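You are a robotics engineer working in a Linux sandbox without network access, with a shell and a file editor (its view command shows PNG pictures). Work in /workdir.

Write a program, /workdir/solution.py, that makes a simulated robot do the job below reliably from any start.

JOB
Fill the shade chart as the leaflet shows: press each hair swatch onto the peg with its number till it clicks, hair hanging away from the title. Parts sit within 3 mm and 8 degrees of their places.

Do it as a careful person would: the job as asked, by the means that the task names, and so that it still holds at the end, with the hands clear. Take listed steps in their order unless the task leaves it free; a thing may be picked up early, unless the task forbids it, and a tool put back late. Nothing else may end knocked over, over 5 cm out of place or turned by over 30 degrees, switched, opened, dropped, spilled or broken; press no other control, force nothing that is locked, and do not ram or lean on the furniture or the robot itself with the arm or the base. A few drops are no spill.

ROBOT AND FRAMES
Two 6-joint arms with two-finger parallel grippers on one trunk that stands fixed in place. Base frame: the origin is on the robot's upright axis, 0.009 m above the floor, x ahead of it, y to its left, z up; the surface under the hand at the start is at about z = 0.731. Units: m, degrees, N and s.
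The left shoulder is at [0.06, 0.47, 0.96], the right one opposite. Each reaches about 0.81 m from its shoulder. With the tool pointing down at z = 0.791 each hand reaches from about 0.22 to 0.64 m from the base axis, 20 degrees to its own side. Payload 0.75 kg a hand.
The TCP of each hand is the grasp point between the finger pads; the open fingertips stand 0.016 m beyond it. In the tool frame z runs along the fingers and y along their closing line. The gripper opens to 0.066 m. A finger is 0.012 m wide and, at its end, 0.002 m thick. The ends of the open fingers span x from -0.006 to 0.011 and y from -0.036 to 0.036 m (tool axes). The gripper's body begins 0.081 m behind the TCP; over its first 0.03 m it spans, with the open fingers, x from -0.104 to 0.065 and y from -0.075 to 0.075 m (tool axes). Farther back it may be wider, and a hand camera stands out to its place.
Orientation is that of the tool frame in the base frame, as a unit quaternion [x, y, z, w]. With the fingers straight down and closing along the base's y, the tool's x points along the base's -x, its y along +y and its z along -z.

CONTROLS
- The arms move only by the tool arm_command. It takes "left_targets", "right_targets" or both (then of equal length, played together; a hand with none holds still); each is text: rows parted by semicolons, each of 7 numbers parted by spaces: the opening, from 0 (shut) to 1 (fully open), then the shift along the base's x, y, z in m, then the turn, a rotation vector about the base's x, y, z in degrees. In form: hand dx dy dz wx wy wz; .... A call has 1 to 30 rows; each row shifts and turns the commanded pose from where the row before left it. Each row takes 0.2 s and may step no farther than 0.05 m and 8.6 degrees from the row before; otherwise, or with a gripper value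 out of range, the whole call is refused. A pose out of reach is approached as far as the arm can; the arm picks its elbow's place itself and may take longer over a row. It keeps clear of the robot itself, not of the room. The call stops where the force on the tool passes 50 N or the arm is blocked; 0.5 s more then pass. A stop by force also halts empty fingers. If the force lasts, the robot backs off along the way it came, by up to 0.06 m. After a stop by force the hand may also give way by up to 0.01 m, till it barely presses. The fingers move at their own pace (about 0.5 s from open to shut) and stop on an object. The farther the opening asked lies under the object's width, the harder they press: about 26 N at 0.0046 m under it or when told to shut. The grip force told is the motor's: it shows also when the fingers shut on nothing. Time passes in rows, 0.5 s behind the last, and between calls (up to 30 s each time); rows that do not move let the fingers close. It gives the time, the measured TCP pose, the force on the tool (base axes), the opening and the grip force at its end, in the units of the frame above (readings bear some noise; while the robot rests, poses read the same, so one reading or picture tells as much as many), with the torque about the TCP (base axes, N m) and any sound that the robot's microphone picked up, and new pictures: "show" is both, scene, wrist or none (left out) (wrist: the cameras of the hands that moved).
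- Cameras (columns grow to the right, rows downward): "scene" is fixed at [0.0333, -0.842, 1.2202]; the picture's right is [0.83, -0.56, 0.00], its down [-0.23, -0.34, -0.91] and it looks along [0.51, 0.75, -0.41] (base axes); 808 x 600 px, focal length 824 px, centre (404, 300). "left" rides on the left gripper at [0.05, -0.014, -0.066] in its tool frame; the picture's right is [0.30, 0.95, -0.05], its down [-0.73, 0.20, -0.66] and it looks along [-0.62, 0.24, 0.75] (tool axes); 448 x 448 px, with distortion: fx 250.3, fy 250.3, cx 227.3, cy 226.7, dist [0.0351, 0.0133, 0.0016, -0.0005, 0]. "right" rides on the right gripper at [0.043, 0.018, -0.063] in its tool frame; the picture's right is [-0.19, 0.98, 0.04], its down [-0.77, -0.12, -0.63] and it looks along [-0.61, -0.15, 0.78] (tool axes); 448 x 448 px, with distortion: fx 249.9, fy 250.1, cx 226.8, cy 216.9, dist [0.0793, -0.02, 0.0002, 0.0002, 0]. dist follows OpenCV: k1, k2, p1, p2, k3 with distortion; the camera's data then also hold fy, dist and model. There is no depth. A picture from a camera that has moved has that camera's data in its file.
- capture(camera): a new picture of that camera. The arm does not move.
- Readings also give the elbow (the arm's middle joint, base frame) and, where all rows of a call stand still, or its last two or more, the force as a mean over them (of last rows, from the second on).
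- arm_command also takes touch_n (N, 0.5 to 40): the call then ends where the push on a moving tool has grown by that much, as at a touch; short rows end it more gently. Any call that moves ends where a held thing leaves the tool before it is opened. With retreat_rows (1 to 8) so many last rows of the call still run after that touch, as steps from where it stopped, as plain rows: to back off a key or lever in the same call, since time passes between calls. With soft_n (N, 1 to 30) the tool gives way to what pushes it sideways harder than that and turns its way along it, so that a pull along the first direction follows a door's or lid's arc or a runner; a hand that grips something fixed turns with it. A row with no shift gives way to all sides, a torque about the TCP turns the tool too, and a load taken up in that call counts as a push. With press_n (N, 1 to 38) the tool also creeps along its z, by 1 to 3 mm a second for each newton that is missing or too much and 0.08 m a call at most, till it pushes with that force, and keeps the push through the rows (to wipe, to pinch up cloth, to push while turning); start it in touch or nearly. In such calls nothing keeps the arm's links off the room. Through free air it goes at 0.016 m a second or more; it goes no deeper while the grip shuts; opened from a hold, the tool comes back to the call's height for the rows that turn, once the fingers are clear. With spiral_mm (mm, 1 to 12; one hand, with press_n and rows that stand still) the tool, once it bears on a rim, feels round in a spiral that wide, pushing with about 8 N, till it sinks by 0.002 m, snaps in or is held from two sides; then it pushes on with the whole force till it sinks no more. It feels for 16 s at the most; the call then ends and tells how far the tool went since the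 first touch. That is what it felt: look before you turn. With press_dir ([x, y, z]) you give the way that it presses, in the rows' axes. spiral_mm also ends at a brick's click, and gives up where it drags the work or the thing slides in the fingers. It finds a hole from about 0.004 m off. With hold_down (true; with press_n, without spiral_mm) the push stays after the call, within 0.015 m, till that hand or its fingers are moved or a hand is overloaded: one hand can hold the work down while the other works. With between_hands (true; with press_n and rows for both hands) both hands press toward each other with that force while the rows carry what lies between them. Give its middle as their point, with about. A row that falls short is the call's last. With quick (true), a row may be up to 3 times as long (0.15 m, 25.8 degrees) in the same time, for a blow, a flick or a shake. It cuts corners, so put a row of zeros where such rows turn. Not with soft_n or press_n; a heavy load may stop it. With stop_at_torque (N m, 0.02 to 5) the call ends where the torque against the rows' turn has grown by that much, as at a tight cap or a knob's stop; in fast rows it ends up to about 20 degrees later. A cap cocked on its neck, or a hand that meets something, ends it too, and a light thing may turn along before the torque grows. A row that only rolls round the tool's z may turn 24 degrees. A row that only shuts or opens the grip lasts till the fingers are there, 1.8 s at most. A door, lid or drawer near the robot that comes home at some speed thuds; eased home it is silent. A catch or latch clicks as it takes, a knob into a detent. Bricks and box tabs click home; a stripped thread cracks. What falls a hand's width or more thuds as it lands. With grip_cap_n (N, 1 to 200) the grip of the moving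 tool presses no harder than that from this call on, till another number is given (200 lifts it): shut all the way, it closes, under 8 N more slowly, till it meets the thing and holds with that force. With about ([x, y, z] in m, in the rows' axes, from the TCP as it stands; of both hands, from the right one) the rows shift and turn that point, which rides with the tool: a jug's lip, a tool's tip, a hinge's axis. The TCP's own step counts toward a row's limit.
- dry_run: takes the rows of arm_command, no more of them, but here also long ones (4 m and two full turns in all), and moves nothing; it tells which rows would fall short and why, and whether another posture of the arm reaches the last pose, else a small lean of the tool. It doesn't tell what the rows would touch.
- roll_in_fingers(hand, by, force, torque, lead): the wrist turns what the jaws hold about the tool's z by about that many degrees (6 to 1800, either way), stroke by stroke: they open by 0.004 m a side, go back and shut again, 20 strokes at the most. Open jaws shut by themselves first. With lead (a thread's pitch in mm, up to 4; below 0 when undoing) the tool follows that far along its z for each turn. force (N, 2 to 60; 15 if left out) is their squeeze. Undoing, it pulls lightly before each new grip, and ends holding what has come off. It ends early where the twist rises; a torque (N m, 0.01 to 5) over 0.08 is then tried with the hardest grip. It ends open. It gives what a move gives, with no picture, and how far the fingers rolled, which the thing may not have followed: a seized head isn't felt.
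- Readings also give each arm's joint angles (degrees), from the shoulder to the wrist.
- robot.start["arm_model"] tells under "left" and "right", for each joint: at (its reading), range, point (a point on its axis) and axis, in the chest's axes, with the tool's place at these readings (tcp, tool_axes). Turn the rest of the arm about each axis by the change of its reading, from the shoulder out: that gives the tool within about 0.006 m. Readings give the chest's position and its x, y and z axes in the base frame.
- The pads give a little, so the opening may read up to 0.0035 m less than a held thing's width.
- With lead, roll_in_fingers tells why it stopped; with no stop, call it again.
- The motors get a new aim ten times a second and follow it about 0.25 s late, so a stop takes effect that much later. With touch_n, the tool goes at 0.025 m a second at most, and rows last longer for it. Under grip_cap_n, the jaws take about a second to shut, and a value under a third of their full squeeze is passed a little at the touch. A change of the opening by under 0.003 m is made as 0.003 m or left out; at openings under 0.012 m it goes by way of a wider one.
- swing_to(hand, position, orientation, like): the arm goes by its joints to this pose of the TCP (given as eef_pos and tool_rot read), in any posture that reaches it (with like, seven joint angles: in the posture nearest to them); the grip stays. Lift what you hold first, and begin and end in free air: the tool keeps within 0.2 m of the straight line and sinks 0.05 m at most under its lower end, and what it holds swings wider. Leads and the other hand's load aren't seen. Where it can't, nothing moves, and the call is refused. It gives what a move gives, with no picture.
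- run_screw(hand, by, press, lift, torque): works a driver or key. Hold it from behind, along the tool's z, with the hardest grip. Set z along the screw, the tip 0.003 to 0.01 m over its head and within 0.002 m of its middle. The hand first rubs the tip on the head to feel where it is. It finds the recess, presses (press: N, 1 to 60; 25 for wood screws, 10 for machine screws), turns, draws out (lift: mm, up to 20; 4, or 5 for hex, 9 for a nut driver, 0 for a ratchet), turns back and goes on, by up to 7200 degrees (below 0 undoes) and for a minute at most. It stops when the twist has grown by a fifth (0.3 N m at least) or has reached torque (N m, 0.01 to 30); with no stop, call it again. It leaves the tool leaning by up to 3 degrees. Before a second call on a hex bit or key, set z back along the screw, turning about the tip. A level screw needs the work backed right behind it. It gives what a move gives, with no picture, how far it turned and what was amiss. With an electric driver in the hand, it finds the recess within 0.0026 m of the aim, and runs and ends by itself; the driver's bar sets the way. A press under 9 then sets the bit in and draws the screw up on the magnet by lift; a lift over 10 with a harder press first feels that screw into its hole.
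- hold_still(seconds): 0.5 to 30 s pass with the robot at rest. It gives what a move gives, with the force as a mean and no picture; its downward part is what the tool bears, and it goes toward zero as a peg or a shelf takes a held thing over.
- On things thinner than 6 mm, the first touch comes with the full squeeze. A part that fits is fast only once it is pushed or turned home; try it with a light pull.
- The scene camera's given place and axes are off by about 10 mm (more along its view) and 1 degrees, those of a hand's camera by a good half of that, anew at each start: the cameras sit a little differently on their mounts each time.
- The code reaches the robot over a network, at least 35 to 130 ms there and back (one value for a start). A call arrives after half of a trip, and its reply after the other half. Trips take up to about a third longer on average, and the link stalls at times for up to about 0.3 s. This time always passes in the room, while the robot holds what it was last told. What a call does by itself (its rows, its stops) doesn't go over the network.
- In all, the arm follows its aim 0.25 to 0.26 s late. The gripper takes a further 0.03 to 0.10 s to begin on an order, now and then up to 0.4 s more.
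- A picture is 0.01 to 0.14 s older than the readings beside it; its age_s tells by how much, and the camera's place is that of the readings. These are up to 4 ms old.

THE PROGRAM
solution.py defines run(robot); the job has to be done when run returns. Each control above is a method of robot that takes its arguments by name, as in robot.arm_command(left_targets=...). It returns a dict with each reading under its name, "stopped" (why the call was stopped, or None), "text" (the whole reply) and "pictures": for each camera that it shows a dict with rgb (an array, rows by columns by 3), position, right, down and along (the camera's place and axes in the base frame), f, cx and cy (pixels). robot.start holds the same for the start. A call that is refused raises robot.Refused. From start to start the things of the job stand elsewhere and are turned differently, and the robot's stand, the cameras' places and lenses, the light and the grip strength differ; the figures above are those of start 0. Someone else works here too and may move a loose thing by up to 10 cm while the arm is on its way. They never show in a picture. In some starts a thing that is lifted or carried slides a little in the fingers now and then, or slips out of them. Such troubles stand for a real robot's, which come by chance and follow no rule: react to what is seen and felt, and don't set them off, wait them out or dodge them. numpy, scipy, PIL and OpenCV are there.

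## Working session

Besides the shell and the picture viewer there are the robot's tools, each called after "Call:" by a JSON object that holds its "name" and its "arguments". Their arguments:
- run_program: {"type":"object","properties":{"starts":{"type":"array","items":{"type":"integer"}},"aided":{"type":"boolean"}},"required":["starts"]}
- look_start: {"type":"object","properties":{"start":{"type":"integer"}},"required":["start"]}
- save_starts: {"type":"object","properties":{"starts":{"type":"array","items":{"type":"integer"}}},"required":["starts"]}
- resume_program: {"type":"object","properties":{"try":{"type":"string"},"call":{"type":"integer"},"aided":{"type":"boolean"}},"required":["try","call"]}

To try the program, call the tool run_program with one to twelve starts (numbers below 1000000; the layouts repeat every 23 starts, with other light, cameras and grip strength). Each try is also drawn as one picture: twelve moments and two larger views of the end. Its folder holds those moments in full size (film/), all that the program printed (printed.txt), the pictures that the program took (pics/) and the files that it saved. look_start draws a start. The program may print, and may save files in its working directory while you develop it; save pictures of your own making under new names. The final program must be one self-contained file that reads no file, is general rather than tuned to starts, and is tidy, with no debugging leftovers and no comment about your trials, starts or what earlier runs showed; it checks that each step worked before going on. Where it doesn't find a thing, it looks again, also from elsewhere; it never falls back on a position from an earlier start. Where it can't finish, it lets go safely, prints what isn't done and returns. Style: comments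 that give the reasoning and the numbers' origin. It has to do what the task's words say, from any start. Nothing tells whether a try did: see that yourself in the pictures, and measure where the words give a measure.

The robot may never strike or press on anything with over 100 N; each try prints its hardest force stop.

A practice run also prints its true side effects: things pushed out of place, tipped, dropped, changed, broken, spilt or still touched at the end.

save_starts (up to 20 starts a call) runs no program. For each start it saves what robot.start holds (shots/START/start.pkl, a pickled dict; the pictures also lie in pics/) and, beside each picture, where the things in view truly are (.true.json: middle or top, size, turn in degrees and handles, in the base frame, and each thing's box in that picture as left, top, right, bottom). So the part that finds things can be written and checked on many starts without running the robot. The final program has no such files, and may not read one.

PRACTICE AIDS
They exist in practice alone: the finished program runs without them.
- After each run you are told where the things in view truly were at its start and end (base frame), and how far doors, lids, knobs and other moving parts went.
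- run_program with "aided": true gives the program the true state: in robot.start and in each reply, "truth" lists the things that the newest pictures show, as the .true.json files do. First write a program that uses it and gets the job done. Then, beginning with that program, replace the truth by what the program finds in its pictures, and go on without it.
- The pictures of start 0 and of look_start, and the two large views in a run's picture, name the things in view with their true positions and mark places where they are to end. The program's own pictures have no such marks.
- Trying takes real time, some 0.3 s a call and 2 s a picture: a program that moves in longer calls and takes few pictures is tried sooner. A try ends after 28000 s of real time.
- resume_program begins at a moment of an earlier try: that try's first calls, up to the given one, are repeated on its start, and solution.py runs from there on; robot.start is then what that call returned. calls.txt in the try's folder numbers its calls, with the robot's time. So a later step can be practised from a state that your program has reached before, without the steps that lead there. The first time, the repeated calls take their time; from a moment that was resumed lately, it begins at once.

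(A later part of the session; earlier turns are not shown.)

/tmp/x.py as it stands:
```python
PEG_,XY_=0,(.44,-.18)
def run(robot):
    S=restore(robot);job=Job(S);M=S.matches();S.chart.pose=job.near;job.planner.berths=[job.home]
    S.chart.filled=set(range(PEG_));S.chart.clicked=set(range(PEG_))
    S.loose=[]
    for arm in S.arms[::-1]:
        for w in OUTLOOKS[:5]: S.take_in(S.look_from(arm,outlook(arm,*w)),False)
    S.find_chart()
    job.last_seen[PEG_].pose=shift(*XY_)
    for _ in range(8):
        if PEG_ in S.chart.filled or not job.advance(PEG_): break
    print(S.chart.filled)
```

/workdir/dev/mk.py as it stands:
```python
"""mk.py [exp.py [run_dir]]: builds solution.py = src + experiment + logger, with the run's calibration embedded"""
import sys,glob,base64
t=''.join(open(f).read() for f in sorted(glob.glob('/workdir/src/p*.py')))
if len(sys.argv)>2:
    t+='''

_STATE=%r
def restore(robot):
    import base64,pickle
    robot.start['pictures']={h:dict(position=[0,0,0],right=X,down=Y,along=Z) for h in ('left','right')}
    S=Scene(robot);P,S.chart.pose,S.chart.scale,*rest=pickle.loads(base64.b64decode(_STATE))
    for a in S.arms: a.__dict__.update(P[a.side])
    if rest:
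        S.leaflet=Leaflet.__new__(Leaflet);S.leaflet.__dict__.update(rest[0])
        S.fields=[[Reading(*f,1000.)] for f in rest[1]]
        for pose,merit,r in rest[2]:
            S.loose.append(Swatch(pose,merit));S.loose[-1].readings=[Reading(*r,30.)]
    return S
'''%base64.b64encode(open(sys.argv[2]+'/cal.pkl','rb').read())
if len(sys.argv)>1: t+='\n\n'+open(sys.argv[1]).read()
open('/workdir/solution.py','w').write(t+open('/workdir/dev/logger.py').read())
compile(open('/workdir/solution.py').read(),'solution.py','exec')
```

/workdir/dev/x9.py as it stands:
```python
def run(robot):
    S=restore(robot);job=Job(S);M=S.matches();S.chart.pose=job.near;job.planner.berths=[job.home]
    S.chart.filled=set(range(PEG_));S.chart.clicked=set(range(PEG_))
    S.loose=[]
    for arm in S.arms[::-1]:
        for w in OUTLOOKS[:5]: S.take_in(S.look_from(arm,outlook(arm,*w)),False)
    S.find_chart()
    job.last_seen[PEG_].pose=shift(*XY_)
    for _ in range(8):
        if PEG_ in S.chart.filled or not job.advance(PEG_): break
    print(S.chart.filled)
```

```bash
cd /workdir && cat src/p5_swatch.py src/p6_scene.py
```

```text
# ---------------------------------------------------------------------------
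# Finding swatches, and reading which peg each one belongs on
# ---------------------------------------------------------------------------

# How far a swatch that lies flat may be from a first guess.
LYING = [0.006, 0.006, 0.0007, 0.4 * DEG, 0.4 * DEG, 10 * DEG]
# One that has fallen on a peg or on the board's edge leans by up to about 25 degrees.
LEANING = [0.005, 0.005, 0.005, 12 * DEG, 8 * DEG, 10 * DEG]
FACE = grid(np.linspace(-0.8, 0.8, 11), np.linspace(-0.85, 0.85, 17), [2]) * CLIP


def fit_swatch(view, pose, scale, spread=LYING, reach=0.003, lie=UPRIGHT):
    """A swatch's pose near the given one, and its merit: 1 for a perfect fit, 0 for none."""
    distance = length(place_of(pose) - place_of(view.pose))
    fit = fit_outline(view, lambda eye: swatch_outline(eye, scale, lie), pose, spread,
                      2 + reach * view.picture["f"] / distance)
    hair = fit.outline.points[:, 0] < -0.011 * scale
    if fit.seen[~hair].sum() <= 0.6 * (~hair).sum() or fit.seen[hair].sum() <= hair.sum() / 4:
        return fit.pose, 0.0
    return fit.pose, 0.65 * support(fit, ~hair) + 0.35 * support(fit, hair)


def face_reader(view, near, scale):
    """A function that gives the print on a clip's top, for poses near the given one."""
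    per_metre = view.picture["f"] / length(place_of(near) - place_of(view.pose))
    grey = np.log(view.rgb.mean(-1) + 20)
    fine, broad = (cv2.GaussianBlur(grey, (0, 0), size * per_metre) for size in (0.0006, 0.002))

    def read(poses):
        values = view.sample(view.pixels(carry(poses, FACE * scale)), fine - broad)
        return unit(values - values.mean(-1, keepdims=True))
    return read


def track_swatch(view, expected, spread, scale, face=0 * FACE[:, 0], count=2000):
    """Searches widely for a swatch's pose, by breeding the best of many random tries.

    It goes by the edges and by the clip's face, if that is known: between the fingers the
    clip's creases are too dim to hold a fit. Also gives the likeness to that face (1 at best).
    """
    read = face_reader(view, expected, scale)
    smooth = cv2.GaussianBlur(np.log(view.rgb + 20), (0, 0), 1.2)
    top = shift(z=2 * CLIP[2] * scale)
    random = np.random.default_rng(0)
    steps, pose = random.normal(size=(count, 6)), expected
    for noise in np.geomspace(0.3, 0.03, 12):
        tries = expected @ top @ pose_from(steps * spread) @ inverse(top)
        outline = swatch_outline(place_of(inverse(pose) @ view.pose), scale)
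        shown = view.shows(carry(pose, outline.points))
        across = 1.5 * edge_normals(view, outline, pose)[2]
        pixels = view.pixels(carry(tries, outline.points))
        edges = length(view.sample(pixels + across, smooth) - view.sample(pixels - across, smooth))
        likeness = read(tries) @ face
        order = np.argsort(0.03 * np.abs(steps).sum(1) - likeness
                           - 2 * (edges / (edges + 0.15)) @ shown / (shown.sum() + 1))
        pose, best = tries[order[0]], steps[order[:30]]
        first, second, third = best[random.integers(30, size=(3, 500))]
        steps = np.vstack([best, first + (second - third) / 2 + random.normal(0, noise, (500, 6))])
    return pose, likeness[order[0]]


def upright(pose, pivot):
    """The pose that a leaning swatch takes when the fingers shut on it at a point of its own."""
    middle = pose @ shift(*pivot)
    return flatten(middle, middle[2, 3]) @ shift(*-pivot)


def spine(pose, scale):
    """Points along a swatch; it lies within about 0.016 m of them."""
    return carry(pose, np.linspace(0, -0.046 * scale * X, 4))


def spacing(pose, other, scale):
    """The least distance between the spines of two swatches, seen from above."""
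    between = spine(pose, scale)[..., None, :2] - spine(other, scale)[..., None, :, :2]
    return length(between).min((-1, -2))


def guess_swatches(view, near, radius, scale, lie):
    """(score, pose) of what may be swatches lying level with a pose; real ones score over 0.5."""
    yaws = np.arange(0, 360, 10) * DEG
    guesses = scan(view, swatch_outline(5 * Z, scale, lie), near, radius, yaws, 0.0015)
    return [(score, pose) for score, pose in guesses if score > 0.5]


def fit_loose_swatch(view, guess, scale, lie, may_lean):
    """Like fit_swatch, for one that rests at the guess's height. It leans only if it has to."""
    pose, merit = fit_swatch(view, guess, scale, lie=lie)
    pose = flatten(pose, guess[2, 3])
    if may_lean and lie is UPRIGHT and merit < 0.85:
        leaning = track_swatch(view, guess, LEANING, scale, count=6000)[0]
        leaning, better = fit_swatch(view, leaning, scale, [0.002] * 3 + [3 * DEG] * 3, 0.001)
        if tilt_of(leaning) < 5 * DEG and abs(leaning[2, 3] - guess[2, 3]) < 0.004:
            leaning, better = fit_swatch(view, flatten(leaning, guess[2, 3]), scale)
        if better > merit + 0.1 and abs(spine(leaning, scale)[:, 2].min() - guess[2, 3]) < 0.007:
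            return leaning, better - 0.03
    return pose, merit


def patch(view, pose, half):
    """The picture of a rectangle (half sizes), seen square on; None where it is hidden."""
    points = grid(np.linspace(1, -1, 32) * half[0], np.linspace(1, -1, 48) * half[1], [0])
    points = carry(pose, points).reshape(32, 48, 3)
    return view.colours(points) if view.shows(points).mean() > 0.97 else None


def lettering(image):
    """The ink of a printed number at a standard size, and the colour of its ground.

    Clip and chart bear the same type at different sizes, so the two can be laid on each other.
    """
    grey = image.mean(-1)
    dark, light = np.percentile(grey, [4, 75])
    ink = np.clip((light - grey) / (light - dark + 1) - 0.2, 0, 1).astype(np.float32) + 1e-6
    moments = cv2.moments(ink)
    middle = np.array([moments["m10"], moments["m01"]]) / moments["m00"]
    spread = np.sqrt(np.array([moments["mu20"], moments["mu02"]]) / moments["m00"])
    where = grid(np.linspace(-2, 2, 20), np.linspace(-1.8, 1.8, 36))[:, ::-1] * spread + middle
    ink = cv2.remap(ink, where.reshape(20, 36, 2).astype(np.float32), None, cv2.INTER_LINEAR)
    strokes = cv2.GaussianBlur(ink, (0, 0), 1.2) - cv2.GaussianBlur(ink, (0, 0), 4)
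    legible = np.clip(4 * (light - dark) / light - 0.6, 0, 1)     # glare can wash a number out
    return legible * unit(strokes.ravel()), np.median(image[grey >= light], 0)


# What the dark socket in a clip's underside reads as.
SOCKET = lettering(np.pad(np.zeros((12, 26, 1)), [(10, 10), (11, 11), (0, 0)],
                          constant_values=200))[0]
# What one picture tells of a swatch or of a peg's field. Near, legible pictures weigh more.
Reading = namedtuple("Reading", "number colour weight")


def read_off(view, number, number_half, colour, colour_half):
    printed, coloured = patch(view, number, number_half), patch(view, colour, colour_half)
    if printed is None or coloured is None:
        return []
    strokes, white = lettering(printed)
    ray = place_of(view.pose) - place_of(number)
    weight = (0.05 + strokes @ strokes) * ray[2] / length(ray) ** 3
    return [Reading(strokes, np.median(coloured, (0, 1)) / white, weight)]


def read_field(view, seat, scale):
    return read_off(view, seat @ shift(*NUMBER_AT * scale), np.array([0.0105, 0.0163]) * scale,
                    seat @ shift(*CHIP_AT * scale), CHIP * scale / 2)


def read_swatch(view, pose, scale):
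    return read_off(view, pose @ shift(z=2 * CLIP[2] * scale), (CLIP - 0.0012) * scale,
                    pose @ shift(-0.035 * scale, 0, 0.007), np.array([0.01, 0.005]) * scale)


def summary(readings):
    weights = [reading.weight for reading in readings]
    return (np.average([reading.number for reading in readings], 0, weights),
            np.average([reading.colour for reading in readings], 0, weights))


def mismatch(swatch_readings, field_readings):
    """About 0.15 for a swatch and its own field, and 0.35 or more for any other.

    The number tells like shades apart, and the colour like numbers (0.8 and 0.9). Against their
    whites, hair is a third darker than its printed sample. Hue counts more than brightness.
    """
    if not swatch_readings:
        return 1.0
    (number, hair), (printed, chip) = summary(swatch_readings), summary(field_readings)
    tint = np.log((hair + 0.05) / (0.65 * chip + 0.13))
    return (1 - number @ unit(printed)) / 2 + length(tint - 0.65 * tint.mean())


# ---------------------------------------------------------------------------
# The scene: what lies where, how the hands get about in it, and how they look round
# ---------------------------------------------------------------------------

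TABLE_GUESS = 0.735     # the task's figure; good to 0.01 m, which does for looking round
STAND_X = 0.19          # the robot's own stand begins just behind this line
CRUISE = 0.06           # a carried swatch passes 0.02 m over those on the chart, and no higher

# Points on the hand in the tip's frame: its body (by the task's figures) with the drive that
# stands out from it, and then the open fingers.
HAND_BODY = np.vstack([grid([-0.04, 0.012, 0.065], np.linspace(-0.075, 0.075, 4), [-0.085, -0.13]),
                       grid([-0.108], [-0.03, 0.03], [-0.097]),
                       grid([-0.145], [-0.03, 0.03], [-0.13, -0.18])])
HAND = np.vstack([HAND_BODY, grid([-0.005, 0.005], [-0.036, 0.036], [0]),
                  grid([-0.03, 0.02], [-0.06, 0.06], [-0.05])])

# Looks at the table, for the left arm and mirrored for the right: x, y, yaw, pitch. The first
# six cover the arm's half of the work top; the others add its rim and what the fingers hid.
OUTLOOKS = [(0.29, 0.35, -6, -10), (0.46, 0.37, -6, -10), (0.55, 0.24, -6, 0),
            (0.42, 0.18, -6, -10), (0.29, 0.19, -6, -10), (0.30, 0.03, -6, -5),
            (0.36, 0.27, -6, 0), (0.50, 0.30, -6, 0), (0.54, 0.42, 10, 0),
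            (0.38, 0.46, 30, -10), (0.42, 0.12, -45, 5), (0.38, 0.10, -130, -10),
            (0.38, 0.28, -130, -10), (0.36, 0.48, -130, -10)]
# Looks at the chart from all round, in its frame (x, y, z, yaw, pitch). They turn each wrist
# joint through the range that it will work in, which sets the joints' errors apart.
CHART_LOOKS = [(-0.17, 0.07, 0.10, -10, 0), (-0.15, 0.10, 0.05, 0, 20),
               (-0.10, 0.13, 0.06, -45, 0), (-0.06, 0.17, 0.06, -90, 0),
               (-0.02, 0.21, 0.06, -125, 0), (0.02, 0.16, 0.06, -55, 30),
               (-0.14, 0.22, 0.10, -60, 10)]
# The strip between the arms where the chart is sought, and the sizes it may seem to have
# while neither its scale nor its distance is known.
MIDDLE = shift(0.48, 0, TABLE_GUESS + 2 * BOARD[2])
ANY_SIZE = np.arange(0.88, 1.13, 0.04)


def mirrored(arm, x, y, z, yaw, pitch):
    return shift(x, arm.sign * y, z) @ stance(arm.sign * yaw * DEG, pitch * DEG)


def outlook(arm, x, y, yaw, pitch):
    return mirrored(arm, x, y, TABLE_GUESS + 0.135, yaw, pitch)


class Swatch:
    """A loose swatch."""

    def __init__(self, pose, merit, lie=UPRIGHT, readings=()):
        self.pose, self.merit, self.lie, self.readings = pose, merit, lie, list(readings)


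class Scene:
    def __init__(self, robot):
        self.arms = [Arm(robot, side) for side in ("left", "right")]
        self.chart, self.leaflet = Chart(), None
        self.fields = []        # for each peg, readings of its number and colour sample
        self.loose = []
        self.sought = Counter()     # how often each peg's swatch was sought from each outlook

    # Getting about

    def room(self, tips):
        """How far the hand stays from the leaflet and from the robot's stand."""
        corners = carry(tips, HAND)
        room = corners[..., 0].min(-1) - STAND_X + 0.02
        return np.minimum(room, self.leaflet.gap(corners).min(-1)) if self.leaflet else room

    def park(self, arm):
        rest = mirrored(arm, 0.30, 0.46, TABLE_GUESS + 0.17, 0, 0)
        if arm.off(rest) > 0.04:
            self.glide(arm, rest)

    def travel(self, arm, goal):
        """One arm works at a time; the other waits beside the work."""
        for other in self.arms:
            if other is not arm:
                self.park(other)
        self.glide(arm, goal)

    def glide(self, arm, goal):
        """Up, across and down. Where the hand would swing near something, it turns elsewhere."""
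        table = TABLE_GUESS if self.chart.pose is None else self.chart.table
        ends = [shift(z=max(0, table + CRUISE - tip[2, 3])) @ tip for tip in (arm.tip, goal)]
        open_place = np.array([0.42, arm.sign * 0.28, 0])
        routes = []
        for share in (0, 0.3, 0.6, 1):
            by_way_of = [shift(*share * (open_place - place_of(tip @ shift(z=-0.2)))[:2]) @ tip
                         for tip in ends if share]
            stops = [arm.tip, ends[0], *by_way_of, ends[1], goal]
            routes.append(np.vstack([arm.path(*leg) for leg in zip(stops, stops[1:])]))
        enough = min(0.03, self.room(np.array([arm.tip, goal, *ends])).min() - 0.003)
        drive({arm: max(routes, key=lambda route: min(self.room(route).min(), enough))})

    def look_from(self, arm, tip):
        arm.opening = FULL_OPENING
        self.travel(arm, tip)
        return arm.look()

    # Looking round

    def get_bearings(self, aside):
        """Calibrates cameras and arms, and finds the chart, the leaflet and the swatches.

        aside shifts all looks, so that a second attempt sees things from elsewhere.
        """
        survey, sightings = [], []
        for arm in self.arms:
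            views = [self.look_from(arm, aside @ outlook(arm, *where)) for where in OUTLOOKS[:6]]
            locate_camera(arm, views)
            survey += views
            self.calibrate_by(views[-1], sightings)
            if not any(view.arm is arm for view, _ in sightings):
                self.calibrate_by(self.look_from(arm, outlook(arm, 0.27, 0.1, -10, 5)), sightings)
            if not sightings:
                raise Setback("the chart is not in sight")
            for where in CHART_LOOKS:
                tip = aside @ self.chart.pose @ mirrored(arm, *where)
                if arm.slack(tip) > 0:
                    self.calibrate_by(self.look_from(arm, tip), sightings)
            if sum(view.arm is arm for view, _ in sightings) < 4:
                raise Setback(f"the {arm.side} camera sees too little of the chart")
        views = survey + [view for view, _ in sightings if view not in survey]
        for view in views:
            view.locate()
        self.leaflet = Leaflet(self.chart, views)
        self.fields = [sum((read_field(view, self.chart.seat(peg), self.chart.scale)
                            for view in views), []) for peg in range(len(PEGS))]
        if not all(self.fields):
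            raise Setback("not all numbers on the chart could be read")
        for view in survey:
            self.take_in(view, fallen=False)

    def calibrate_by(self, view, sightings):
        chart = self.chart
        pose = chart.fit(view, chart.pose, chart.scale) if sightings else None
        if pose is None:
            pose = chart.search(view, MIDDLE, 0.2, ANY_SIZE)
        if pose is not None:
            camera = inverse(pose) @ view.pose
            camera[:3, 3] /= chart.scale
            sightings.append((view, camera))
            chart.pose = flatten(pose, pose[2, 3])
            # The model leaves about 0.5 mm unexplained while the chart lies still.
            if calibrate(self.arms, chart, sightings) > 0.003:
                raise Setback("the chart was moved between two looks")

    def can_lie(self, pose, eye):
        """Whether a loose swatch can lie there: borne by the table, or in part by the chart; not on
        a filled peg; and not where the leaflet, with its pictures of swatches, is in the way."""
        chart, points = self.chart, spine(pose, self.chart.scale)
        outside = chart.beyond(points) > 0
        if tilt_of(pose) < 5 * DEG and (outside == (pose[2, 3] > chart.table + 0.008)).all():
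            return False
        return (not self.leaflet.hides(eye, points).any()
                and all(spacing(pose, chart.seat(peg), chart.scale) > 0.015 for peg in chart.filled))

    def sighting(self, view, pose, merit, lie):
        """Reads a fitted swatch's upper face. A number of the chart's there vouches for a doubtful
        fit, as of a clip that is as bright as the table. A socket tells that it is on its back."""
        readings = read_swatch(view, pose, self.chart.scale)
        face = readings[0].number if readings and lie not in ON_SIDES else 0 * SOCKET
        number = max(0.6, *(face @ unit(summary(field)[0]) for field in self.fields))
        if (face @ SOCKET > number + 0.1) != (lie is ON_BACK):
            return Swatch(pose, 0)
        merit += max(number, face @ SOCKET) - 0.6
        return Swatch(pose, merit, lie, readings if lie is UPRIGHT else [])

    def sightings(self, view, middle, radius, fallen):
        """The loose swatches round a place, best first; with fallen, however they lie.

        A real one has a merit of 1.35 or more, while print and pegs reach up to 1.15.
        """
        chart, scale, eye, found = self.chart, self.chart.scale, place_of(view.pose), []
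        lies = [UPRIGHT, ON_BACK, *ON_SIDES] if fallen else [UPRIGHT]
        for lie, height in itertools.product(lies, (chart.table, chart.pose[2, 3])):
            for score, guess in guess_swatches(view, shift(*middle[:2], height), radius, scale, lie):
                rivals = [one.merit for one in found if spacing(guess, one.pose, scale) < 0.015]
                if self.can_lie(guess, eye) and max(rivals, default=0) < 1.5:
                    pose, merit = fit_loose_swatch(view, guess, scale, lie,
                                                   fallen and not rivals and score > 0.6)
                    swatch = self.sighting(view, pose, merit + score / 2, lie)
                    if swatch.merit > 1.19 and self.can_lie(pose, eye):
                        found.append(swatch)
        return sorted(found, key=lambda one: -one.merit)

    def take_in(self, view, fallen=True):
        """Notes the loose swatches that a view shows."""
        eye, axis = place_of(view.pose), view.pose[:3, 2]
        # The search is round the middle of the picture, or nearer if the camera looks far out.
        middle = eye + axis * (eye[2] - self.chart.table) / max(-axis[2], 0.6)
        for seen in self.sightings(view, middle, 0.19, fallen):
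            self.note(seen)

    def note(self, seen):
        """Of sightings that overlap, the best one stands."""
        rivals = [one for one in self.loose if spacing(seen.pose, one.pose, self.chart.scale) < 0.018]
        for one in rivals:
            if one.lie is seen.lie and alike(seen.pose, one.pose, 0.004, 10 * DEG):
                one.readings += seen.readings
                if seen.merit > one.merit:
                    one.pose, one.merit = seen.pose, seen.merit
                return
        if all(seen.merit > one.merit for one in rivals):
            self.loose = [one for one in self.loose if one not in rivals] + [seen]

    def matches(self):
        """For each free peg the loose swatch that belongs on it, where one has been seen."""
        free = [peg for peg in range(len(PEGS)) if peg not in self.chart.filled]
        costs = np.array([[mismatch(swatch.readings, field) for field in self.fields]
                          for swatch in self.loose]).reshape(-1, len(PEGS))
        # A swatch isn't made to fit a peg only because that peg is left over.
        return {free[column]: self.loose[row]
                for row, column in zip(*linear_sum_assignment(costs[:, free]))
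                if costs[row, free[column]] < costs[row].min() + 0.1}

    def swatch_for(self, peg, near):
        """The swatch for a peg. If it isn't known, looks round, beginning near a pose.

        Outlooks that were tried for it before come later, since they may have misled.
        """
        looks = [(arm, outlook(arm, *where)) for arm in self.arms for where in OUTLOOKS]
        order = list(np.argsort([apart(tip @ shift(-0.07), near) + 0.08 * self.sought[peg, k]
                                 for k, (_, tip) in enumerate(looks)]))
        while peg not in self.matches():
            if not order:
                raise DeadEnd("its swatch is nowhere to be seen")
            self.sought[peg, order[0]] += 1
            self.take_in(self.look_from(*looks[order.pop(0)]))
        return self.matches()[peg]

    def see_chart(self, view):
        """Takes the chart's pose from a view."""
        chart, loose = self.chart, [swatch.pose for swatch in self.loose]
        pose = chart.fit(view, chart.pose, chart.scale, loose)
        if pose is None:
            pose = chart.search(view, chart.pose, 0.13, loose=loose)
        if pose is None:
            raise Setback("the chart is not where it was")
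        DBG('   chart', vector_from(inverse(chart.pose) @ pose) * MMD)
        # The fit is best near the hand, so that is where it is laid level.
        near = shift(*place_of(inverse(pose) @ view.tip)[:2])
        chart.pose = flatten(pose @ near, chart.pose[2, 3]) @ inverse(near)

    def find_chart(self):
        """Looks for the chart from where the nearer hand is, and then from elsewhere."""
        arms = sorted(self.arms, key=lambda arm: apart(arm.tip, self.chart.pose))
        looks = [(arms[0], arms[0].tip)]
        looks += [(arm, outlook(arm, *where)) for arm in arms for where in OUTLOOKS[3:6]]
        for arm, tip in looks:
            with suppress(Setback):
                return self.see_chart(self.look_from(arm, tip))
        raise DeadEnd("the chart is nowhere to be seen")

    def review(self):
        """Looks the chart over from both sides; a peg that is seen bare no longer counts as filled.

        A swatch on its peg fits with a merit over 0.75, a bare peg with less than 0.55.
        """
        chart, merits = self.chart, dict.fromkeys(self.chart.filled, 0)
        for arm in self.arms:
            view = self.look_from(arm, outlook(arm, max(chart.pose[0, 3] - 0.11, 0.27), 0.14, -15, 0))
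            with suppress(Setback):
                self.see_chart(view)
                for peg in merits:
                    merits[peg] = max(merits[peg], fit_swatch(view, chart.seat(peg), chart.scale)[1])
        DBG('review', np.array(list(merits.values())) * 100)
        chart.filled -= {peg for peg, merit in merits.items() if 0 < merit < 0.6}
```

```bash
cd /workdir && cat src/p7_plan.py
```

```text
# ---------------------------------------------------------------------------
# Planning. Each arm reaches only its own half of the chart, and far places only with the hand
# leaning out. So a swatch often has to be set down and taken anew, or by the other hand.
# ---------------------------------------------------------------------------

# The tip's pose on the swatch, the width between the pads, how unwelcome the grasp is (one more
# move of the swatch costs 1), and what it is good for: to "press", "carry", "draw" or "tip".
Grasp = namedtuple("Grasp", "arm tip width cost use")
PLAY = 0.013        # the fingers open this much wider than what they take
ELBOW_ROOM = 0.058  # two swatches' spines this far apart leave room for a finger on each
EASY_REACH = 0.62   # up to here from its shoulder a hand takes a clip whichever way it lies
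TOP_PUSHES = (24, 34, 42)   # N on a clip's top; push fits take up to 32 N, and friction eats some


def all_grasps(arms, scale):
    grasps = []
    # Beyond these pitches the hand's body or camera would come down to the table.
    for arm, yaw, pitch in itertools.product(arms, (0, 180), range(-30, 41, 5)):
        def add(x, z, turned, roll, width, cost):
            tip = (shift(x * scale, 0, z) @ stance((yaw + turned) * DEG, pitch * DEG, roll * DEG)
                   @ shift(z=0.005))
            grasps.append(Grasp(arm, tip, width * scale, cost + 0.5 * (pitch / 40) ** 2,
                                "press" if cost == 0 and abs(pitch) <= 25 else "carry"))
        # The clip by its sides, with the tips 5 mm over its underside.
        for roll in (0, 7, -7, 14, -14):
            add(0, 0.0105, 0, roll, 2 * CLIP[1], abs(roll) / 14)
        # The clip by its ends, one finger above the root of the hair.
        add(0, 0.006 + 0.010 * scale, 90, 0, 2 * CLIP[0], 1.2)
        # The hair, with the tips down on the table. Toward its thin end they would ride up on it.
        add(-0.025, 0.006, 0, 0, 0.0235, 1.5)
    return grasps


def far_holds(arm, scale):
    """Holds at arm's length, also aslant, with the fingers' lower corner on the table."""
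    places = [(0, 0.024, 0), (-0.022, 0.025, 0.3), (-0.030, 0.028, 0.6), (-0.038, 0.030, 1.6)]
    return [Grasp(arm, shift(x * scale, 0, FINGER_END[1] * np.sin(pitch * DEG))
                  @ stance((yaw + turned) * DEG, pitch * DEG),
                  width * scale / np.cos(turned * DEG), cost + (turned / 30) ** 2 + pitch / 45, "draw")
            for (x, width, cost), yaw, turned, pitch
            in itertools.product(places, (0, 180), range(-30, 31, 10), range(10, 46, 5))]


def grasped(pose, grasp):
    """A swatch's pose once it is grasped."""
    return upright(pose, place_of(grasp.tip))


def likeness_of(grasp, other):
    """0 for grasps on different parts, else from 1 to 2 the more alike the hand stands."""
    angle = length(vector_from(inverse(other.tip) @ grasp.tip)[3:])
    return (grasp.width == other.width) * (1 + (grasp.arm is other.arm) * np.exp(-angle / 0.3))


def poses_within(start, goal):
    """The chart's poses on its way from one pose to another."""
    step = vector_from(inverse(start) @ goal)
    count = int(length(step[:3]) / 0.003 + length(step[3:]) / DEG) + 1
    return np.array([start @ pose_from(step * (k + 1) / count) for k in range(count)])


class Planner:
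    def __init__(self, scene):
        self.scene, self.chart = scene, scene.chart
        self.grasps = all_grasps(scene.arms, self.chart.scale)
        self.firm = [grasp for grasp in self.grasps if grasp.use == "press"]
        self.berths = []    # other poses that the chart is yet to be slid to

    def costs(self, poses, grasps, push=0.0):
        """The cost of each grasp (columns) on a swatch at each pose; infinite if it can't be."""
        costs = np.full((len(poses), len(grasps)), np.inf)
        for column, grasp in enumerate(grasps):
            tips = poses @ grasp.tip
            slack = grasp.arm.slack(tips, push)
            able = slack > 0
            room = self.scene.room(tips[able])
            twist = grasp.arm.joints_for(tips[able])[:, 5] / np.pi
            costs[able, column] = np.where(room > 0.012, grasp.cost / 2 + 0.15 * twist**2
                                           + 0.3 * np.exp(-slack[able] / (4 * DEG))
                                           + 0.6 * np.exp(-np.abs(room) / 0.015), np.inf)
        return costs

    def crowding(self, swatch, grasp):
        """A cost for fingers that would come down close to, or on, a neighbour or the board."""
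        chart = self.chart
        aside = (grasp.width + PLAY) / 2 + 0.003
        fingers = carry(grasped(swatch.pose, grasp) @ grasp.tip,
                        grid([-0.005, 0.005], [-aside, aside], [-0.004]))
        gaps = [length(fingers[:, None, :2] - spine(other.pose, chart.scale)[:, :2]).min() - 0.016
                for other in self.scene.loose if other is not swatch]
        if swatch.pose[2, 3] < chart.table + 0.005:
            gaps.append(chart.beyond(fingers).min())
        return np.interp(min(gaps, default=1), [-0.01, 0.0, 0.005], [6, 2, 0])

    def leeway(self, poses):
        """How far swatches lie from the chart and its way, less the room to take them."""
        points = spine(poses, self.chart.scale)
        ways = [poses_within(self.chart.pose, berth) for berth in self.berths]
        room = np.array([0.035, 0.025, 0.025, 0.025])
        return np.min([(self.chart.beyond(points, pose) - room).min(-1)
                       for pose in np.vstack([self.chart.pose[None], *ways])], 0)

    def spots(self, swatch, clearing):
        """Free places to set a swatch down."""
        chart, scene = self.chart, self.scene
        x, y, yaw = grid(np.arange(0.27, 0.56, 0.035), np.arange(-0.48, 0.49, 0.04),
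                         np.arange(0, 360, 30) * DEG).T
        spots = level(x, y, chart.table, yaw)
        spots = spots[self.leeway(spots) > 0.015]
        if not clearing and not chart.filled.intersection(LAST_ROW):
            # Drawn in, the chart covers all the table that both hands reach. The lanes between
            # the last row's pegs then serve for handing over.
            lanes = (PEGS[LAST_ROW][1:] + PEGS[LAST_ROW][:-1]) / 2
            lanes = chart.pose @ shift(*lanes.T * chart.scale)
            spots = np.vstack([spots, lanes[lanes[:, 0, 3] < 0.38]])
        for other in scene.loose:
            if other is not swatch:
                spots = spots[spacing(spots, other.pose, chart.scale) > ELBOW_ROOM]
        return spots

    def takings(self, swatch, grasps, failed):
        """(cost, grasp) of those that can take a swatch where it lies, shunning the failed ones."""
        costs = self.costs(upright(swatch.pose, CLIP * Z)[None], grasps)[0]
        return [(cost + self.crowding(swatch, grasp)
                 + sum(likeness_of(grasp, one) for one in failed), grasp)
                for cost, grasp in zip(costs, grasps) if np.isfinite(cost)]

    def drawings(self, swatch, arm, failed):
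        """(cost, hold, spot) of the ways to draw a swatch to a free spot nearer to a shoulder."""
        out = place_of(swatch.pose) - arm.shoulder
        way, aside = grid([0.02, 0.035, 0.05, 0.065], np.arange(-60, 61, 15) * DEG).T
        bearing = np.arctan2(out[1], out[0]) + aside
        spots = shift(-way * np.cos(bearing), -way * np.sin(bearing)) @ swatch.pose
        gaps = [spacing(spots, other.pose, self.chart.scale) - ELBOW_ROOM
                for other in self.scene.loose if other is not swatch]
        lack = np.min([*gaps, self.leeway(spots), 0 * way], 0)
        spot = spots[np.argmax(way * np.cos(aside) + 2 * lack)]
        return [(cost + min(self.costs(spot[None], [hold])[0, 0], 2), hold, spot)
                for cost, hold in self.takings(swatch, far_holds(arm, self.chart.scale), failed)]

    def tipping_costs(self, swatch, spots, grasp):
        """The cost of tipping a swatch over at each spot. The hand's body comes down beside it,
        to 0.012 m over the table at the least, and needs a free place as well."""
        chart, steps = self.chart, swatch.lie.tipping(self.chart.scale)
        body = carry(steps[-1] @ grasp.tip, HAND_BODY)
        low = carry(spots, body[body[:, 2] < max(0.045, body[:, 2].min() + 0.001)])
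        free = (body[:, 2].min() > 0.012) & (chart.beyond(low).min(-1) > 0.02)
        for other in self.scene.loose:
            if other is not swatch:
                between = low[:, :, None, :2] - spine(other.pose, chart.scale)[:, :2]
                free &= length(between).min((1, 2)) > 0.035
        costs = np.full(len(spots), np.inf)
        costs[free] = np.max([self.costs(spots[free] @ step, [grasp])[:, 0] for step in steps], 0)
        return costs

    def rightings(self, swatch, failed):
        """(cost, grasp, spot) of the ways to tip an overturned swatch onto its underside, or to
        lay it where it can be taken for that."""
        lie, scale, spots = swatch.lie, self.chart.scale, self.spots(swatch, clearing=True)
        grasps = [Grasp(arm, shift(z=lie.top * scale - 0.008) @ stance(yaw * DEG, pitch * DEG)
                        @ shift(z=0.004), lie.width * scale, 0.5 * (pitch / 40) ** 2, "carry")
                  for arm, yaw, pitch
                  in itertools.product(self.scene.arms, (0, 180), range(-30, 41, 10))]
        tipping = np.transpose([self.tipping_costs(swatch, spots, grasp) for grasp in grasps])
        at_spots = self.costs(spots, grasps)
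        laying = at_spots + 1 + (at_spots + tipping.min(0)).min(1, keepdims=True)
        return [(cost + onward[:, k].min(), grasp._replace(use=use), spots[onward[:, k].argmin()])
                for k, grasp in enumerate(grasps) for cost, _ in self.takings(swatch, [grasp], failed)
                for use, onward in (("tip", tipping), ("carry", laying))]

    def next_move(self, swatch, seat, failed, clearing):
        """The first move of the cheapest way to a seat: a grasp, and a spot or None for the seat.

        Grasps like those that have failed are shunned. With clearing, the move ends at a spot.
        Where there is no way, the grasp is None.
        """
        moves = (self.moves(swatch, seat, failed, clearing) if swatch.lie is UPRIGHT
                 else self.rightings(swatch, failed))
        cost, grasp, spot = min(moves, key=lambda move: move[0], default=(np.inf, None, None))
        return (grasp, spot) if np.isfinite(cost) else (None, None)

    def moves(self, swatch, seat, failed, clearing):
        """(cost of the whole way, grasp, spot) of the moves that an upright swatch can make."""
        spots = self.spots(swatch, clearing)
        at_spots = self.costs(spots, self.firm)
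        at_seat = self.costs(seat[None], self.firm, TOP_PUSHES[0])[0]
        holding = at_seat
        for _ in range(3):
            lying = 1 + (at_spots + holding).min(1)
            holding = np.minimum(at_seat, (at_spots + lying[:, None]).min(0))
        if clearing:
            lying = np.minimum(lying, 3)
        takings, moves = self.takings(swatch, self.grasps, failed), []
        # A far swatch whose clip can't well be taken by its sides is drawn nearer first.
        arm = self.scene.arms[int(swatch.pose[1, 3] < 0)]
        if (apart(swatch.pose, shift(*arm.shoulder)) > EASY_REACH
                and all(cost > 0.7 + sum(one.use == "draw" for one in failed) for cost, _ in takings)):
            moves = self.drawings(swatch, arm, failed)
        for cost, grasp in [] if moves else takings:
            if grasp.use == "press" and not clearing:
                pressing = self.costs(seat[None], [grasp], TOP_PUSHES[0])[0, 0]
                moves.append((cost + pressing, grasp, None))
            onward = self.costs(spots, [grasp])[:, 0] + lying + apart(spots, swatch.pose) / 2
            moves.append((cost + onward.min(), grasp, spots[onward.argmin()]))
        return moves
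```

```bash
cd /workdir && cat src/p8_job.py; cat runs/028_start72/dbg.txt | cut -c1-200 | grep -v 'approach\|settle'
```

```text
# ---------------------------------------------------------------------------
# Handling one swatch
# ---------------------------------------------------------------------------

# How far a swatch may be from where it was last seen. Between the pads it can slide and nod.
IN_HAND = np.array([0.004, 0.001, 0.004, 1.5 * DEG, 10 * DEG, 1.5 * DEG])
ON_PEG = np.array([0.002, 0.002, 0.003, 5 * DEG, 5 * DEG, 5 * DEG])
# Where the clip is aimed at each attempt. It slips on from about 1.3 mm off, which is also how
# much the arm scatters; the later attempts allow for an error of the camera as well.
ASIDE = shift(*np.array([[0, 0, 0, 1.5, -1.5, 0, 0, 0], [0, 0, 0, 0, 0, 1.2, -1.2, 0]]) / 1000)
EMPTY = 0.004       # fingers that have shut further than this hold nothing, not even the hair


def take_hold(grasp, pose, tolerance):
    """Grasps a thing at this pose, and checks by the width that it is between the pads."""
    arm, goal = grasp.arm, pose @ grasp.tip
    arm.opening = grasp.width + PLAY
    arm.settle(goal @ shift(z=-0.02), within=0.003)
    arm.settle(goal)
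    if arm.off(goal) > 0.004:
        raise Setback("the fingers do not get down to it")
    arm.grip(0)
    if abs(arm.width - grasp.width) > tolerance:
        raise Setback("the fingers did not close on it")


def let_go(*arms):
    """Takes back any push, opens just enough to clear the neighbours, and draws away."""
    drive({arm: arm.tip[None] for arm in arms})
    for arm in arms:
        arm.grip(min(max(arm.opening, arm.width + PLAY), FULL_OPENING))
    for arm in arms:
        arm.move(shift(z=0.03) @ arm.tip @ shift(z=-0.025), stride=0.012)


class Errand:
    """One hand's way with one swatch, from taking it up to letting it go."""

    def __init__(self, scene, swatch, grasp, peg):
        self.scene, self.chart, self.scale = scene, scene.chart, scene.chart.scale
        self.swatch, self.grasp, self.arm, self.peg = swatch, grasp, grasp.arm, peg
        self.face = None        # the print on its clip
        self.held = None        # its pose in the tip's frame

    def run(self, spot):
        """Brings the swatch to a spot, or with None onto its peg; failing that, puts it back."""
        planned = self.swatch.pose
        self.inspect()
        if not alike(planned, self.swatch.pose):
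            raise Setback("the swatch lies otherwise than was planned for")
        origin = grasped(self.swatch.pose, self.grasp)
        if self.grasp.use == "draw":
            self.draw(origin, spot)
            return
        self.take(origin)
        try:
            if spot is None:
                self.put_on()
            elif self.grasp.use == "tip":
                self.tip_over(spot)
            else:
                self.set_down(spot)
        except Setback as setback:
            DBG('   setback', setback)
            self.give_up(origin)
            raise
        if spot is None:
            self.scene.loose.remove(self.swatch)    # should a check fail, it is sought anew
            let_go(self.arm)
            if not self.arm.clicked:
                self.check_seat(0.005)      # short of the click it stands 2 mm high
                self.press_home()
            self.chart.clicked.add(self.peg)
            self.check_seat(0.003)
            self.chart.filled.add(self.peg)

    def give_up(self, origin):
        """Puts the swatch back. If it has fallen out, it is sought from where the hand is."""
        for _ in range(2):
            with suppress(Setback):
                self.arm.stay(3)
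                if self.arm.width < EMPTY:
                    break
                self.set_down(origin)
                return
        self.swatch.pose = self.arm.tip @ self.held
        self.scene.loose.remove(self.swatch)
        let_go(self.arm)

    def inspect(self):
        """A close look: is it still there, and does it bear the right number?"""
        scene, swatch, known = self.scene, self.swatch, self.swatch.pose
        over = grasped(known, self.grasp) @ self.grasp.tip @ shift(z=-0.055)
        view = scene.look_from(self.arm, over)
        found = scene.sightings(view, place_of(known), 0.025, fallen=True)
        if not found or found[0].lie is not swatch.lie:
            scene.loose.remove(swatch)
            scene.take_in(view)
            raise Setback("the swatch is not where it was")
        DBG('   inspect', found[0].merit, vector_from(inverse(known) @ found[0].pose) * MMD)
        swatch.pose, swatch.merit = found[0].pose, found[0].merit
        swatch.readings += found[0].readings
        self.face = face_reader(view, swatch.pose, self.scale)(swatch.pose)
        if scene.matches().get(self.peg) is not swatch:
            raise Setback("seen closely, the swatch bears another number")

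    def draw(self, lying, spot):
        """Slides the swatch over the table, and looks where it has got to.

        The hair is only 7 mm thick, so the fingers first feel for the table. They hold it gently:
        squeezed hard, it would flip on edge.
        """
        arm, hold = self.arm, lying @ self.grasp.tip
        arm.opening = self.grasp.width + PLAY
        try:
            arm.settle(shift(z=0.02) @ hold, within=0.003)
            arm.settle(shift(z=0.004) @ hold)
            if apart(arm.tip, hold) > 0.008:
                raise Setback("the fingers do not get there")
            arm.bear_down(hold, 4)
            arm.grip(0, squeeze=8)
            DBG('   holds', (place_of(arm.tip) - place_of(hold)) * 1000, self.grasp.width * 1000)
            if abs(arm.width - self.grasp.width) > 0.012:
                raise Setback("the fingers did not close on it")
            way = shift(*(place_of(spot) - place_of(lying))[:2])
            arm.move(way @ shift(z=0.002) @ arm.tip, stride=0.006)
            self.swatch.pose = way @ self.swatch.pose
        finally:
            let_go(arm)
        self.inspect()

    def take(self, lying):
        try:
            take_hold(self.grasp, lying, 0.002 if self.grasp.use == "press" else 0.008)
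        except Setback:
            let_go(self.arm)
            raise
        # The pads draw the swatch to their middle.
        held = inverse(self.arm.tip) @ lying
        self.held = shift(y=-(held @ self.grasp.tip)[1, 3]) @ held

    def look_in_hand(self):
        view = self.arm.look()
        pose, likeness = track_swatch(view, view.tip @ self.held, IN_HAND, self.scale, self.face)
        DBG('   in_hand', likeness, vector_from(inverse(view.tip @ self.held) @ pose) * MMD)
        if likeness < 0.6 and fit_swatch(view, pose, self.scale, IN_HAND / 4, 0.0005)[1] < 0.65:
            raise Setback("the swatch has shifted in the fingers")
        self.swatch.pose, self.held = pose, inverse(view.tip) @ pose
        return view

    def tip_for(self, pose, height):
        """Where the tip has to be for the swatch to hang level at this height over a pose."""
        return shift(z=height) @ pose @ inverse(self.held)

    def carry_over(self, pose):
        """Lifts gently clear of the neighbours, then goes to 0.03 m over the pose."""
        if self.arm.tip[2, 3] < self.chart.table + CRUISE - 0.02:
            self.arm.move(shift(z=0.02) @ self.arm.tip @ shift(z=-0.005), stride=0.01)
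        self.scene.travel(self.arm, self.tip_for(pose, 0.03))

    def set_down(self, spot):
        self.carry_over(spot)
        if self.arm.width < EMPTY:
            raise Setback("the swatch has slipped from the fingers")
        self.arm.settle(self.tip_for(spot, 0.0005), within=0.005)
        self.swatch.pose = flatten(self.arm.tip @ self.held, spot[2, 3])
        let_go(self.arm)

    def tip_over(self, spot):
        """Lets an overturned swatch topple onto its underside; it is then sought anew."""
        arm, poses = self.arm, spot @ self.swatch.lie.tipping(self.scale)
        tips = poses @ inverse(self.held)
        self.carry_over(poses[0])
        drive({arm: tips})
        arm.grip(arm.width + PLAY)
        arm.move(arm.tip @ shift(z=-0.03), stride=0.008)    # straight back, from under the clip
        drive({arm: shift(z=0.025) @ tips[::-1] @ shift(z=-0.02)})
        self.swatch.pose = spot
        self.scene.loose.remove(self.swatch)

    def off_seat(self):
        """The swatch's shift and turn from its seat."""
        return vector_from(inverse(self.chart.seat(self.peg)) @ self.swatch.pose)

    def line_up(self, aside):
        """Brings the clip to 3 mm over its peg. Each look shows swatch and chart together, so
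        the arm's errors drop out."""
        chart, arm = self.chart, self.arm
        self.carry_over(chart.seat(self.peg))
        for clearance in (0.009, 0.003):
            self.scene.see_chart(self.look_in_hand())
            goal = self.tip_for(chart.seat(self.peg) @ aside, 2 * PEG[2] * self.scale + clearance)
            tip_on_clip = place_of(inverse(self.held))
            if abs(tip_on_clip[0]) > 0.008 or not 0.001 < tip_on_clip[2] < 0.011:
                raise Setback("the fingers hold the clip too near its edge to press it")
            if arm.slack(goal) < -2 * DEG or apart(goal, arm.tip) > 0.02:
                raise Setback("the peg is out of reach with the swatch held this way")
            arm.settle(goal, within=clearance / 3)

    def put_on(self):
        """Sinks the clip onto its peg and pushes; an easy fit clicks here already.

        A clip that has missed stays on top of its 7 mm peg, and is lined up anew.
        """
        arm, chart = self.arm, self.chart
        arm.clicked = False
        for aside in ASIDE:
            self.line_up(aside)
            goal = self.tip_for(chart.seat(self.peg) @ aside, 0.002)
            for force in (8, 20):
                arm.bear_down(goal, force)
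                goal, self.swatch.pose = arm.tip, arm.tip @ self.held
                DBG('   pressed', force, self.off_seat() * MMD)
                sunk = self.off_seat()[2] < 0.0045 and arm.width > EMPTY
                if arm.clicked or not sunk:
                    break
            if arm.clicked or sunk:
                return
        raise Setback("the clip does not go onto its peg")

    def press_home(self):
        """Presses on the clip's top with shut fingers till it clicks.

        Push fits take up to 32 N, and under that much the clip would slide up between the pads.
        """
        arm, top = self.arm, self.chart.seat(self.peg) @ shift(z=2 * CLIP[2] * self.scale)
        # A leaning hand bears with the lower corner of its fingers' ends.
        corner = shift(-0.005 * np.clip(arm.tip[2, 0] / np.sin(5 * DEG), -1, 1))
        goal = shift(*place_of(top) - place_of(arm.tip @ corner)) @ arm.tip
        arm.grip(0)
        arm.settle(shift(z=0.006) @ goal)
        goal = shift(z=0.001) @ goal
        for force in TOP_PUSHES:
            arm.bear_down(goal, force)
            DBG('   topped', force, (place_of(arm.tip) - place_of(goal)) * 1000)
            if arm.clicked:
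                break
            goal = arm.tip
        arm.move(shift(z=0.03) @ arm.tip @ shift(z=-0.015), stride=0.012)
        if not arm.clicked:
            raise Setback("the swatch does not click")

    def check_seat(self, within):
        self.arm.grip(FULL_OPENING)
        view = self.arm.look()
        with suppress(Setback):
            self.scene.see_chart(view)
        self.swatch.pose, likeness = track_swatch(view, self.chart.seat(self.peg), ON_PEG,
                                                  self.scale, self.face)
        off = self.off_seat()
        DBG('   seated', likeness, off * MMD)
        if (length(off[:3]) > within or length(off[3:]) > 8 * DEG
                or (likeness < 0.6 and fit_swatch(view, self.swatch.pose, self.scale)[1] < 0.7)):
            raise Setback("the swatch does not sit on its peg")


# ---------------------------------------------------------------------------
# The job as a whole
# ---------------------------------------------------------------------------

DRAWN_IN = 0.375    # the chart's x at which a hand reaches every peg with a pitch of 20 degrees
SHORT_OF_HOME = 0.012   # the leaflet may stand only 0.02 m behind the chart, and isn't to be hit
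NEAR_ENOUGH = 0.024     # with the above still well within the 0.05 m that a thing may end off
WAY_LOOKS = [(0.25, 0.10, -25, -5), (0.48, 0.16, -25, 5)]   # at the near and far end of its way


class Job:
    """Where it lies, the chart's far pegs are beyond both arms. So it is drawn in for the first
    two rows, by the outer pegs of the third, and slid back before that one is filled."""

    def __init__(self, scene):
        self.scene, self.chart, self.planner = scene, scene.chart, Planner(scene)
        self.near = shift(DRAWN_IN - self.chart.pose[0, 3]) @ self.chart.pose
        self.home = shift(-SHORT_OF_HOME) @ self.chart.pose
        self.last_seen = scene.matches()
        self.troubles = {}      # the setback at each peg whose last step failed
        self.tried = [[] for _ in PEGS]     # since its last good step: (swatch's pose, grasp)

    def do(self):
        """Row by row as in the leaflet; a second round takes up whatever is still open."""
        for row in ROWS * 2:
            self.fill(row)
        self.move_chart(self.home)

    def berth(self, peg):
        return self.home if peg in LAST_ROW else self.near

    def fill(self, row):
        """A swatch needs five moves at most. One that resists gets a second turn after the rest."""
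        for _ in range(2):
            if self.chart.filled.issuperset(row):
                return
            for peg in row:
                for _ in range(8):
                    if peg in self.chart.filled:
                        break
                    self.move_chart(self.berth(peg))
                    if not self.advance(peg):
                        break
            self.scene.review()

    def advance(self, peg, clearing=False):
        """Moves a peg's swatch one step on its way. Gives whether it is worth going on."""
        scene = self.scene
        try:
            swatch = scene.swatch_for(peg, self.last_seen.get(peg, self.chart).pose)
            self.last_seen[peg] = swatch
            if self.troubles.pop(peg, None):
                scene.find_chart()
            if peg in self.chart.clicked and alike(swatch.pose, self.chart.seat(peg)):
                scene.loose.remove(swatch)      # it is home after all, and mustn't be pulled at
                self.chart.filled.add(peg)
                return False
            seat = self.chart.seat(peg, self.berth(peg) if clearing else None)
            failed = [grasp for pose, grasp in self.tried[peg] if alike(pose, swatch.pose)]
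            grasp, spot = self.planner.next_move(swatch, seat, failed, clearing)
            if grasp is None:
                scene.loose.remove(swatch)      # it may be a false sighting, so it is sought anew
                raise Setback("no hand can bring its swatch there")
            DBG('PLAN', peg, grasp, swatch.pose, spot, *[grasp.use, swatch.lie.swing / DEG] * (swatch.lie is not UPRIGHT))
            self.tried[peg].append((swatch.pose, grasp))
            Errand(scene, swatch, grasp, peg).run(spot)
            self.tried[peg].clear()
        except Setback as setback:
            DBG('SETBACK', peg, setback)
            self.troubles[peg] = setback
            return not isinstance(setback, DeadEnd)
        return True

    def move_chart(self, goal):
        """Slides the chart to a goal, unless it lies about there."""
        if apart(self.chart.pose, goal) > NEAR_ENOUGH:
            self.clear_way(goal)
            for _ in range(5):
                try:
                    self.slide_chart(goal)
                except Setback as setback:
                    DBG('SETBACK slide', setback)
                let_go(*self.scene.arms)
                self.scene.find_chart()
                if apart(self.chart.pose, goal) < NEAR_ENOUGH / 2:
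                    break
        if apart(self.chart.pose, goal) > NEAR_ENOUGH:
            raise Setback("the chart does not slide")
        self.planner.berths = [self.home]

    def clear_way(self, goal):
        """Looks at the chart's way to a goal, and takes the swatches out of it."""
        scene, planner = self.scene, self.planner
        planner.berths = [goal]
        for arm, where in itertools.product(scene.arms[::-1], WAY_LOOKS):
            scene.take_in(scene.look_from(arm, outlook(arm, *where)))
        for peg in sorted(set(range(len(PEGS))) - self.chart.filled):
            for _ in range(5):
                swatch = scene.matches().get(peg)
                if (swatch and planner.leeway(swatch.pose) > 0) or not self.advance(peg, True):
                    break

    def hold_for(self, arm, peg, goal):
        """The grasp on a peg, or on the clip that sits on it, that suits both ends of a slide."""
        chart = self.chart
        part, height = (CLIP, 0.009) if peg in chart.filled else (PEG, 0.0052)
        holds = [Grasp(arm, chart.seat(peg, shift(z=height)) @ stance(0, pitch * DEG)
                       @ shift(z=0.003), 2 * part[1] * chart.scale, abs(pitch - 10) / 50, "draw")
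                 for pitch in range(-10, 31, 5)]
        at_start, at_goal = self.planner.costs(np.array([chart.pose, goal]), holds)
        return holds[np.argmin(np.minimum(at_start, 9) + np.minimum(at_goal, 3)
                               + [hold.cost for hold in holds])]

    def slide_chart(self, goal):
        scene, chart = self.scene, self.chart
        holds = {arm: self.hold_for(arm, peg, goal)
                 for arm, peg in zip(scene.arms, (LAST_ROW[0], LAST_ROW[-1]))}
        DBG('SLIDE', *holds.values())
        scene.park(scene.arms[1])
        for arm, hold in holds.items():
            arm.opening = FULL_OPENING
            scene.glide(arm, chart.pose @ hold.tip @ shift(z=-0.05))
            scene.see_chart(arm.look())
            take_hold(hold, chart.pose, 0.003)
        way = poses_within(chart.pose, goal)
        # A soft arm that pushes outward also bears down nearly as hard, which would jam the
        # chart on the table. So it then pulls up with about the force that the sliding takes.
        lift = 6 * (goal[0, 3] > chart.pose[0, 3])
        for leg in np.array_split(way, len(way) // 20 + 1):
            drive({arm: np.vstack([leg, leg[-1:]]) @ hold.tip for arm, hold in holds.items()},
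                  [-lift] * len(leg) + [0], loaded=True)
            chart.pose = leg[-1]
            if any(abs(arm.width - hold.width) > 0.003 for arm, hold in holds.items()):
                raise Setback("the chart has slipped from the fingers")
            for arm, hold in holds.items():
                DBG('   slid', vector_from(inverse(leg[-1] @ hold.tip) @ arm.tip) * MMD, arm.width, _LOG.log[-1][2][arm.side + '_wrist_force'])


def survey(scene):
    for aside in (shift(), shift(-0.015, 0, 0.015)):
        with suppress(Setback):
            return scene.get_bearings(aside)
    return scene.get_bearings(shift(0.01, 0, 0.03))


def run(robot):
    scene, troubles = Scene(robot), {}
    try:
        survey(scene)
        job = Job(scene)
        troubles = job.troubles
        job.do()
    except Setback as setback:
        print(f"Stopped: {setback}.")
    for arm in scene.arms:
        with suppress(Setback):
            if arm.opening == 0:
                let_go(arm)
            scene.park(arm)
    for peg in sorted(set(range(len(PEGS))) - scene.chart.filled):
        print(f"Not done: row {peg // 4 + 1}, peg {peg % 4 + 1} from the left:",
              troubles.get(peg, "not reached"))
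    print(f"{len(scene.chart.filled)} of {len(PEGS)} swatches have clicked onto their pegs.")
23 269s    chart [0.4 0.1 0.2 0.2 0.4 0.7]
26 275s PLAN 0 R(0,0) <402 -226 738 -57d> <550 -480 738 -30d> tip [47.  0.  0.]
28 284s    inspect 1.32 [0.2 0.4 0.  0.  0.  0.7]
31 290s    grip 0 15
35 301s    grip 28 28
39 309s PLAN 0 R(0,0) <544 -484 738 -21d> <314 1 753 -8d>
41 316s    inspect 1.4 [-0.2 -0.1  0.   0.   0.  -0.1]
44 322s    grip 0 21.5
50 333s    grip 34.5 34.5
51 335s PLAN 0 L(0,5) <314 2 753 -8d> None
54 344s    inspect 1.8 [ 0.9 -0.2  0.   0.   0.   0.6]
57 350s    grip 0 21.5
60 354s    in_hand 0.964 [ 1.3  0.3 -0.   0.1 -1.  -0. ]
60 354s    chart [-0.3  0.1  0.4  0.1  0.  -0. ]
62 356s    in_hand 0.948 [ 0.3  0.  -0.2  0.  -0.2 -0.1]
62 356s    chart [ 0.   0.1 -0.1  0.1 -0.  -0. ]
65 362s    pressed 8 [ 0.6  0.1  0.7 -0.   0.2 -0.1]
66 365s     ['heard: snap']
66 365s    pressed 20 [-0.7  0.8 -0.8  0.1  0.4 -0.1]
68 368s    grip 34.5 34.5
70 371s    grip 66 66
71 371s    chart [-0.2  0.2  0.3  0.1 -0.1  0.5]
71 371s    seated 0.984 [ 0.  -0.1 -0.1  0.1 -0.1 -0.3]
71 371s PRINT {0}
```

```bash
cd /workdir && (echo "PEG_,XY_=3,(.45,-.18)"; cat dev/x9.py) > /tmp/x.py; python3 dev/mk.py /tmp/x.py runs/027_start75; ls runs | tail
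```

```text
026_start9
027_start34
027_start70
027_start71
027_start72
027_start74
027_start75
027_start76
027_start77
028_start72
```

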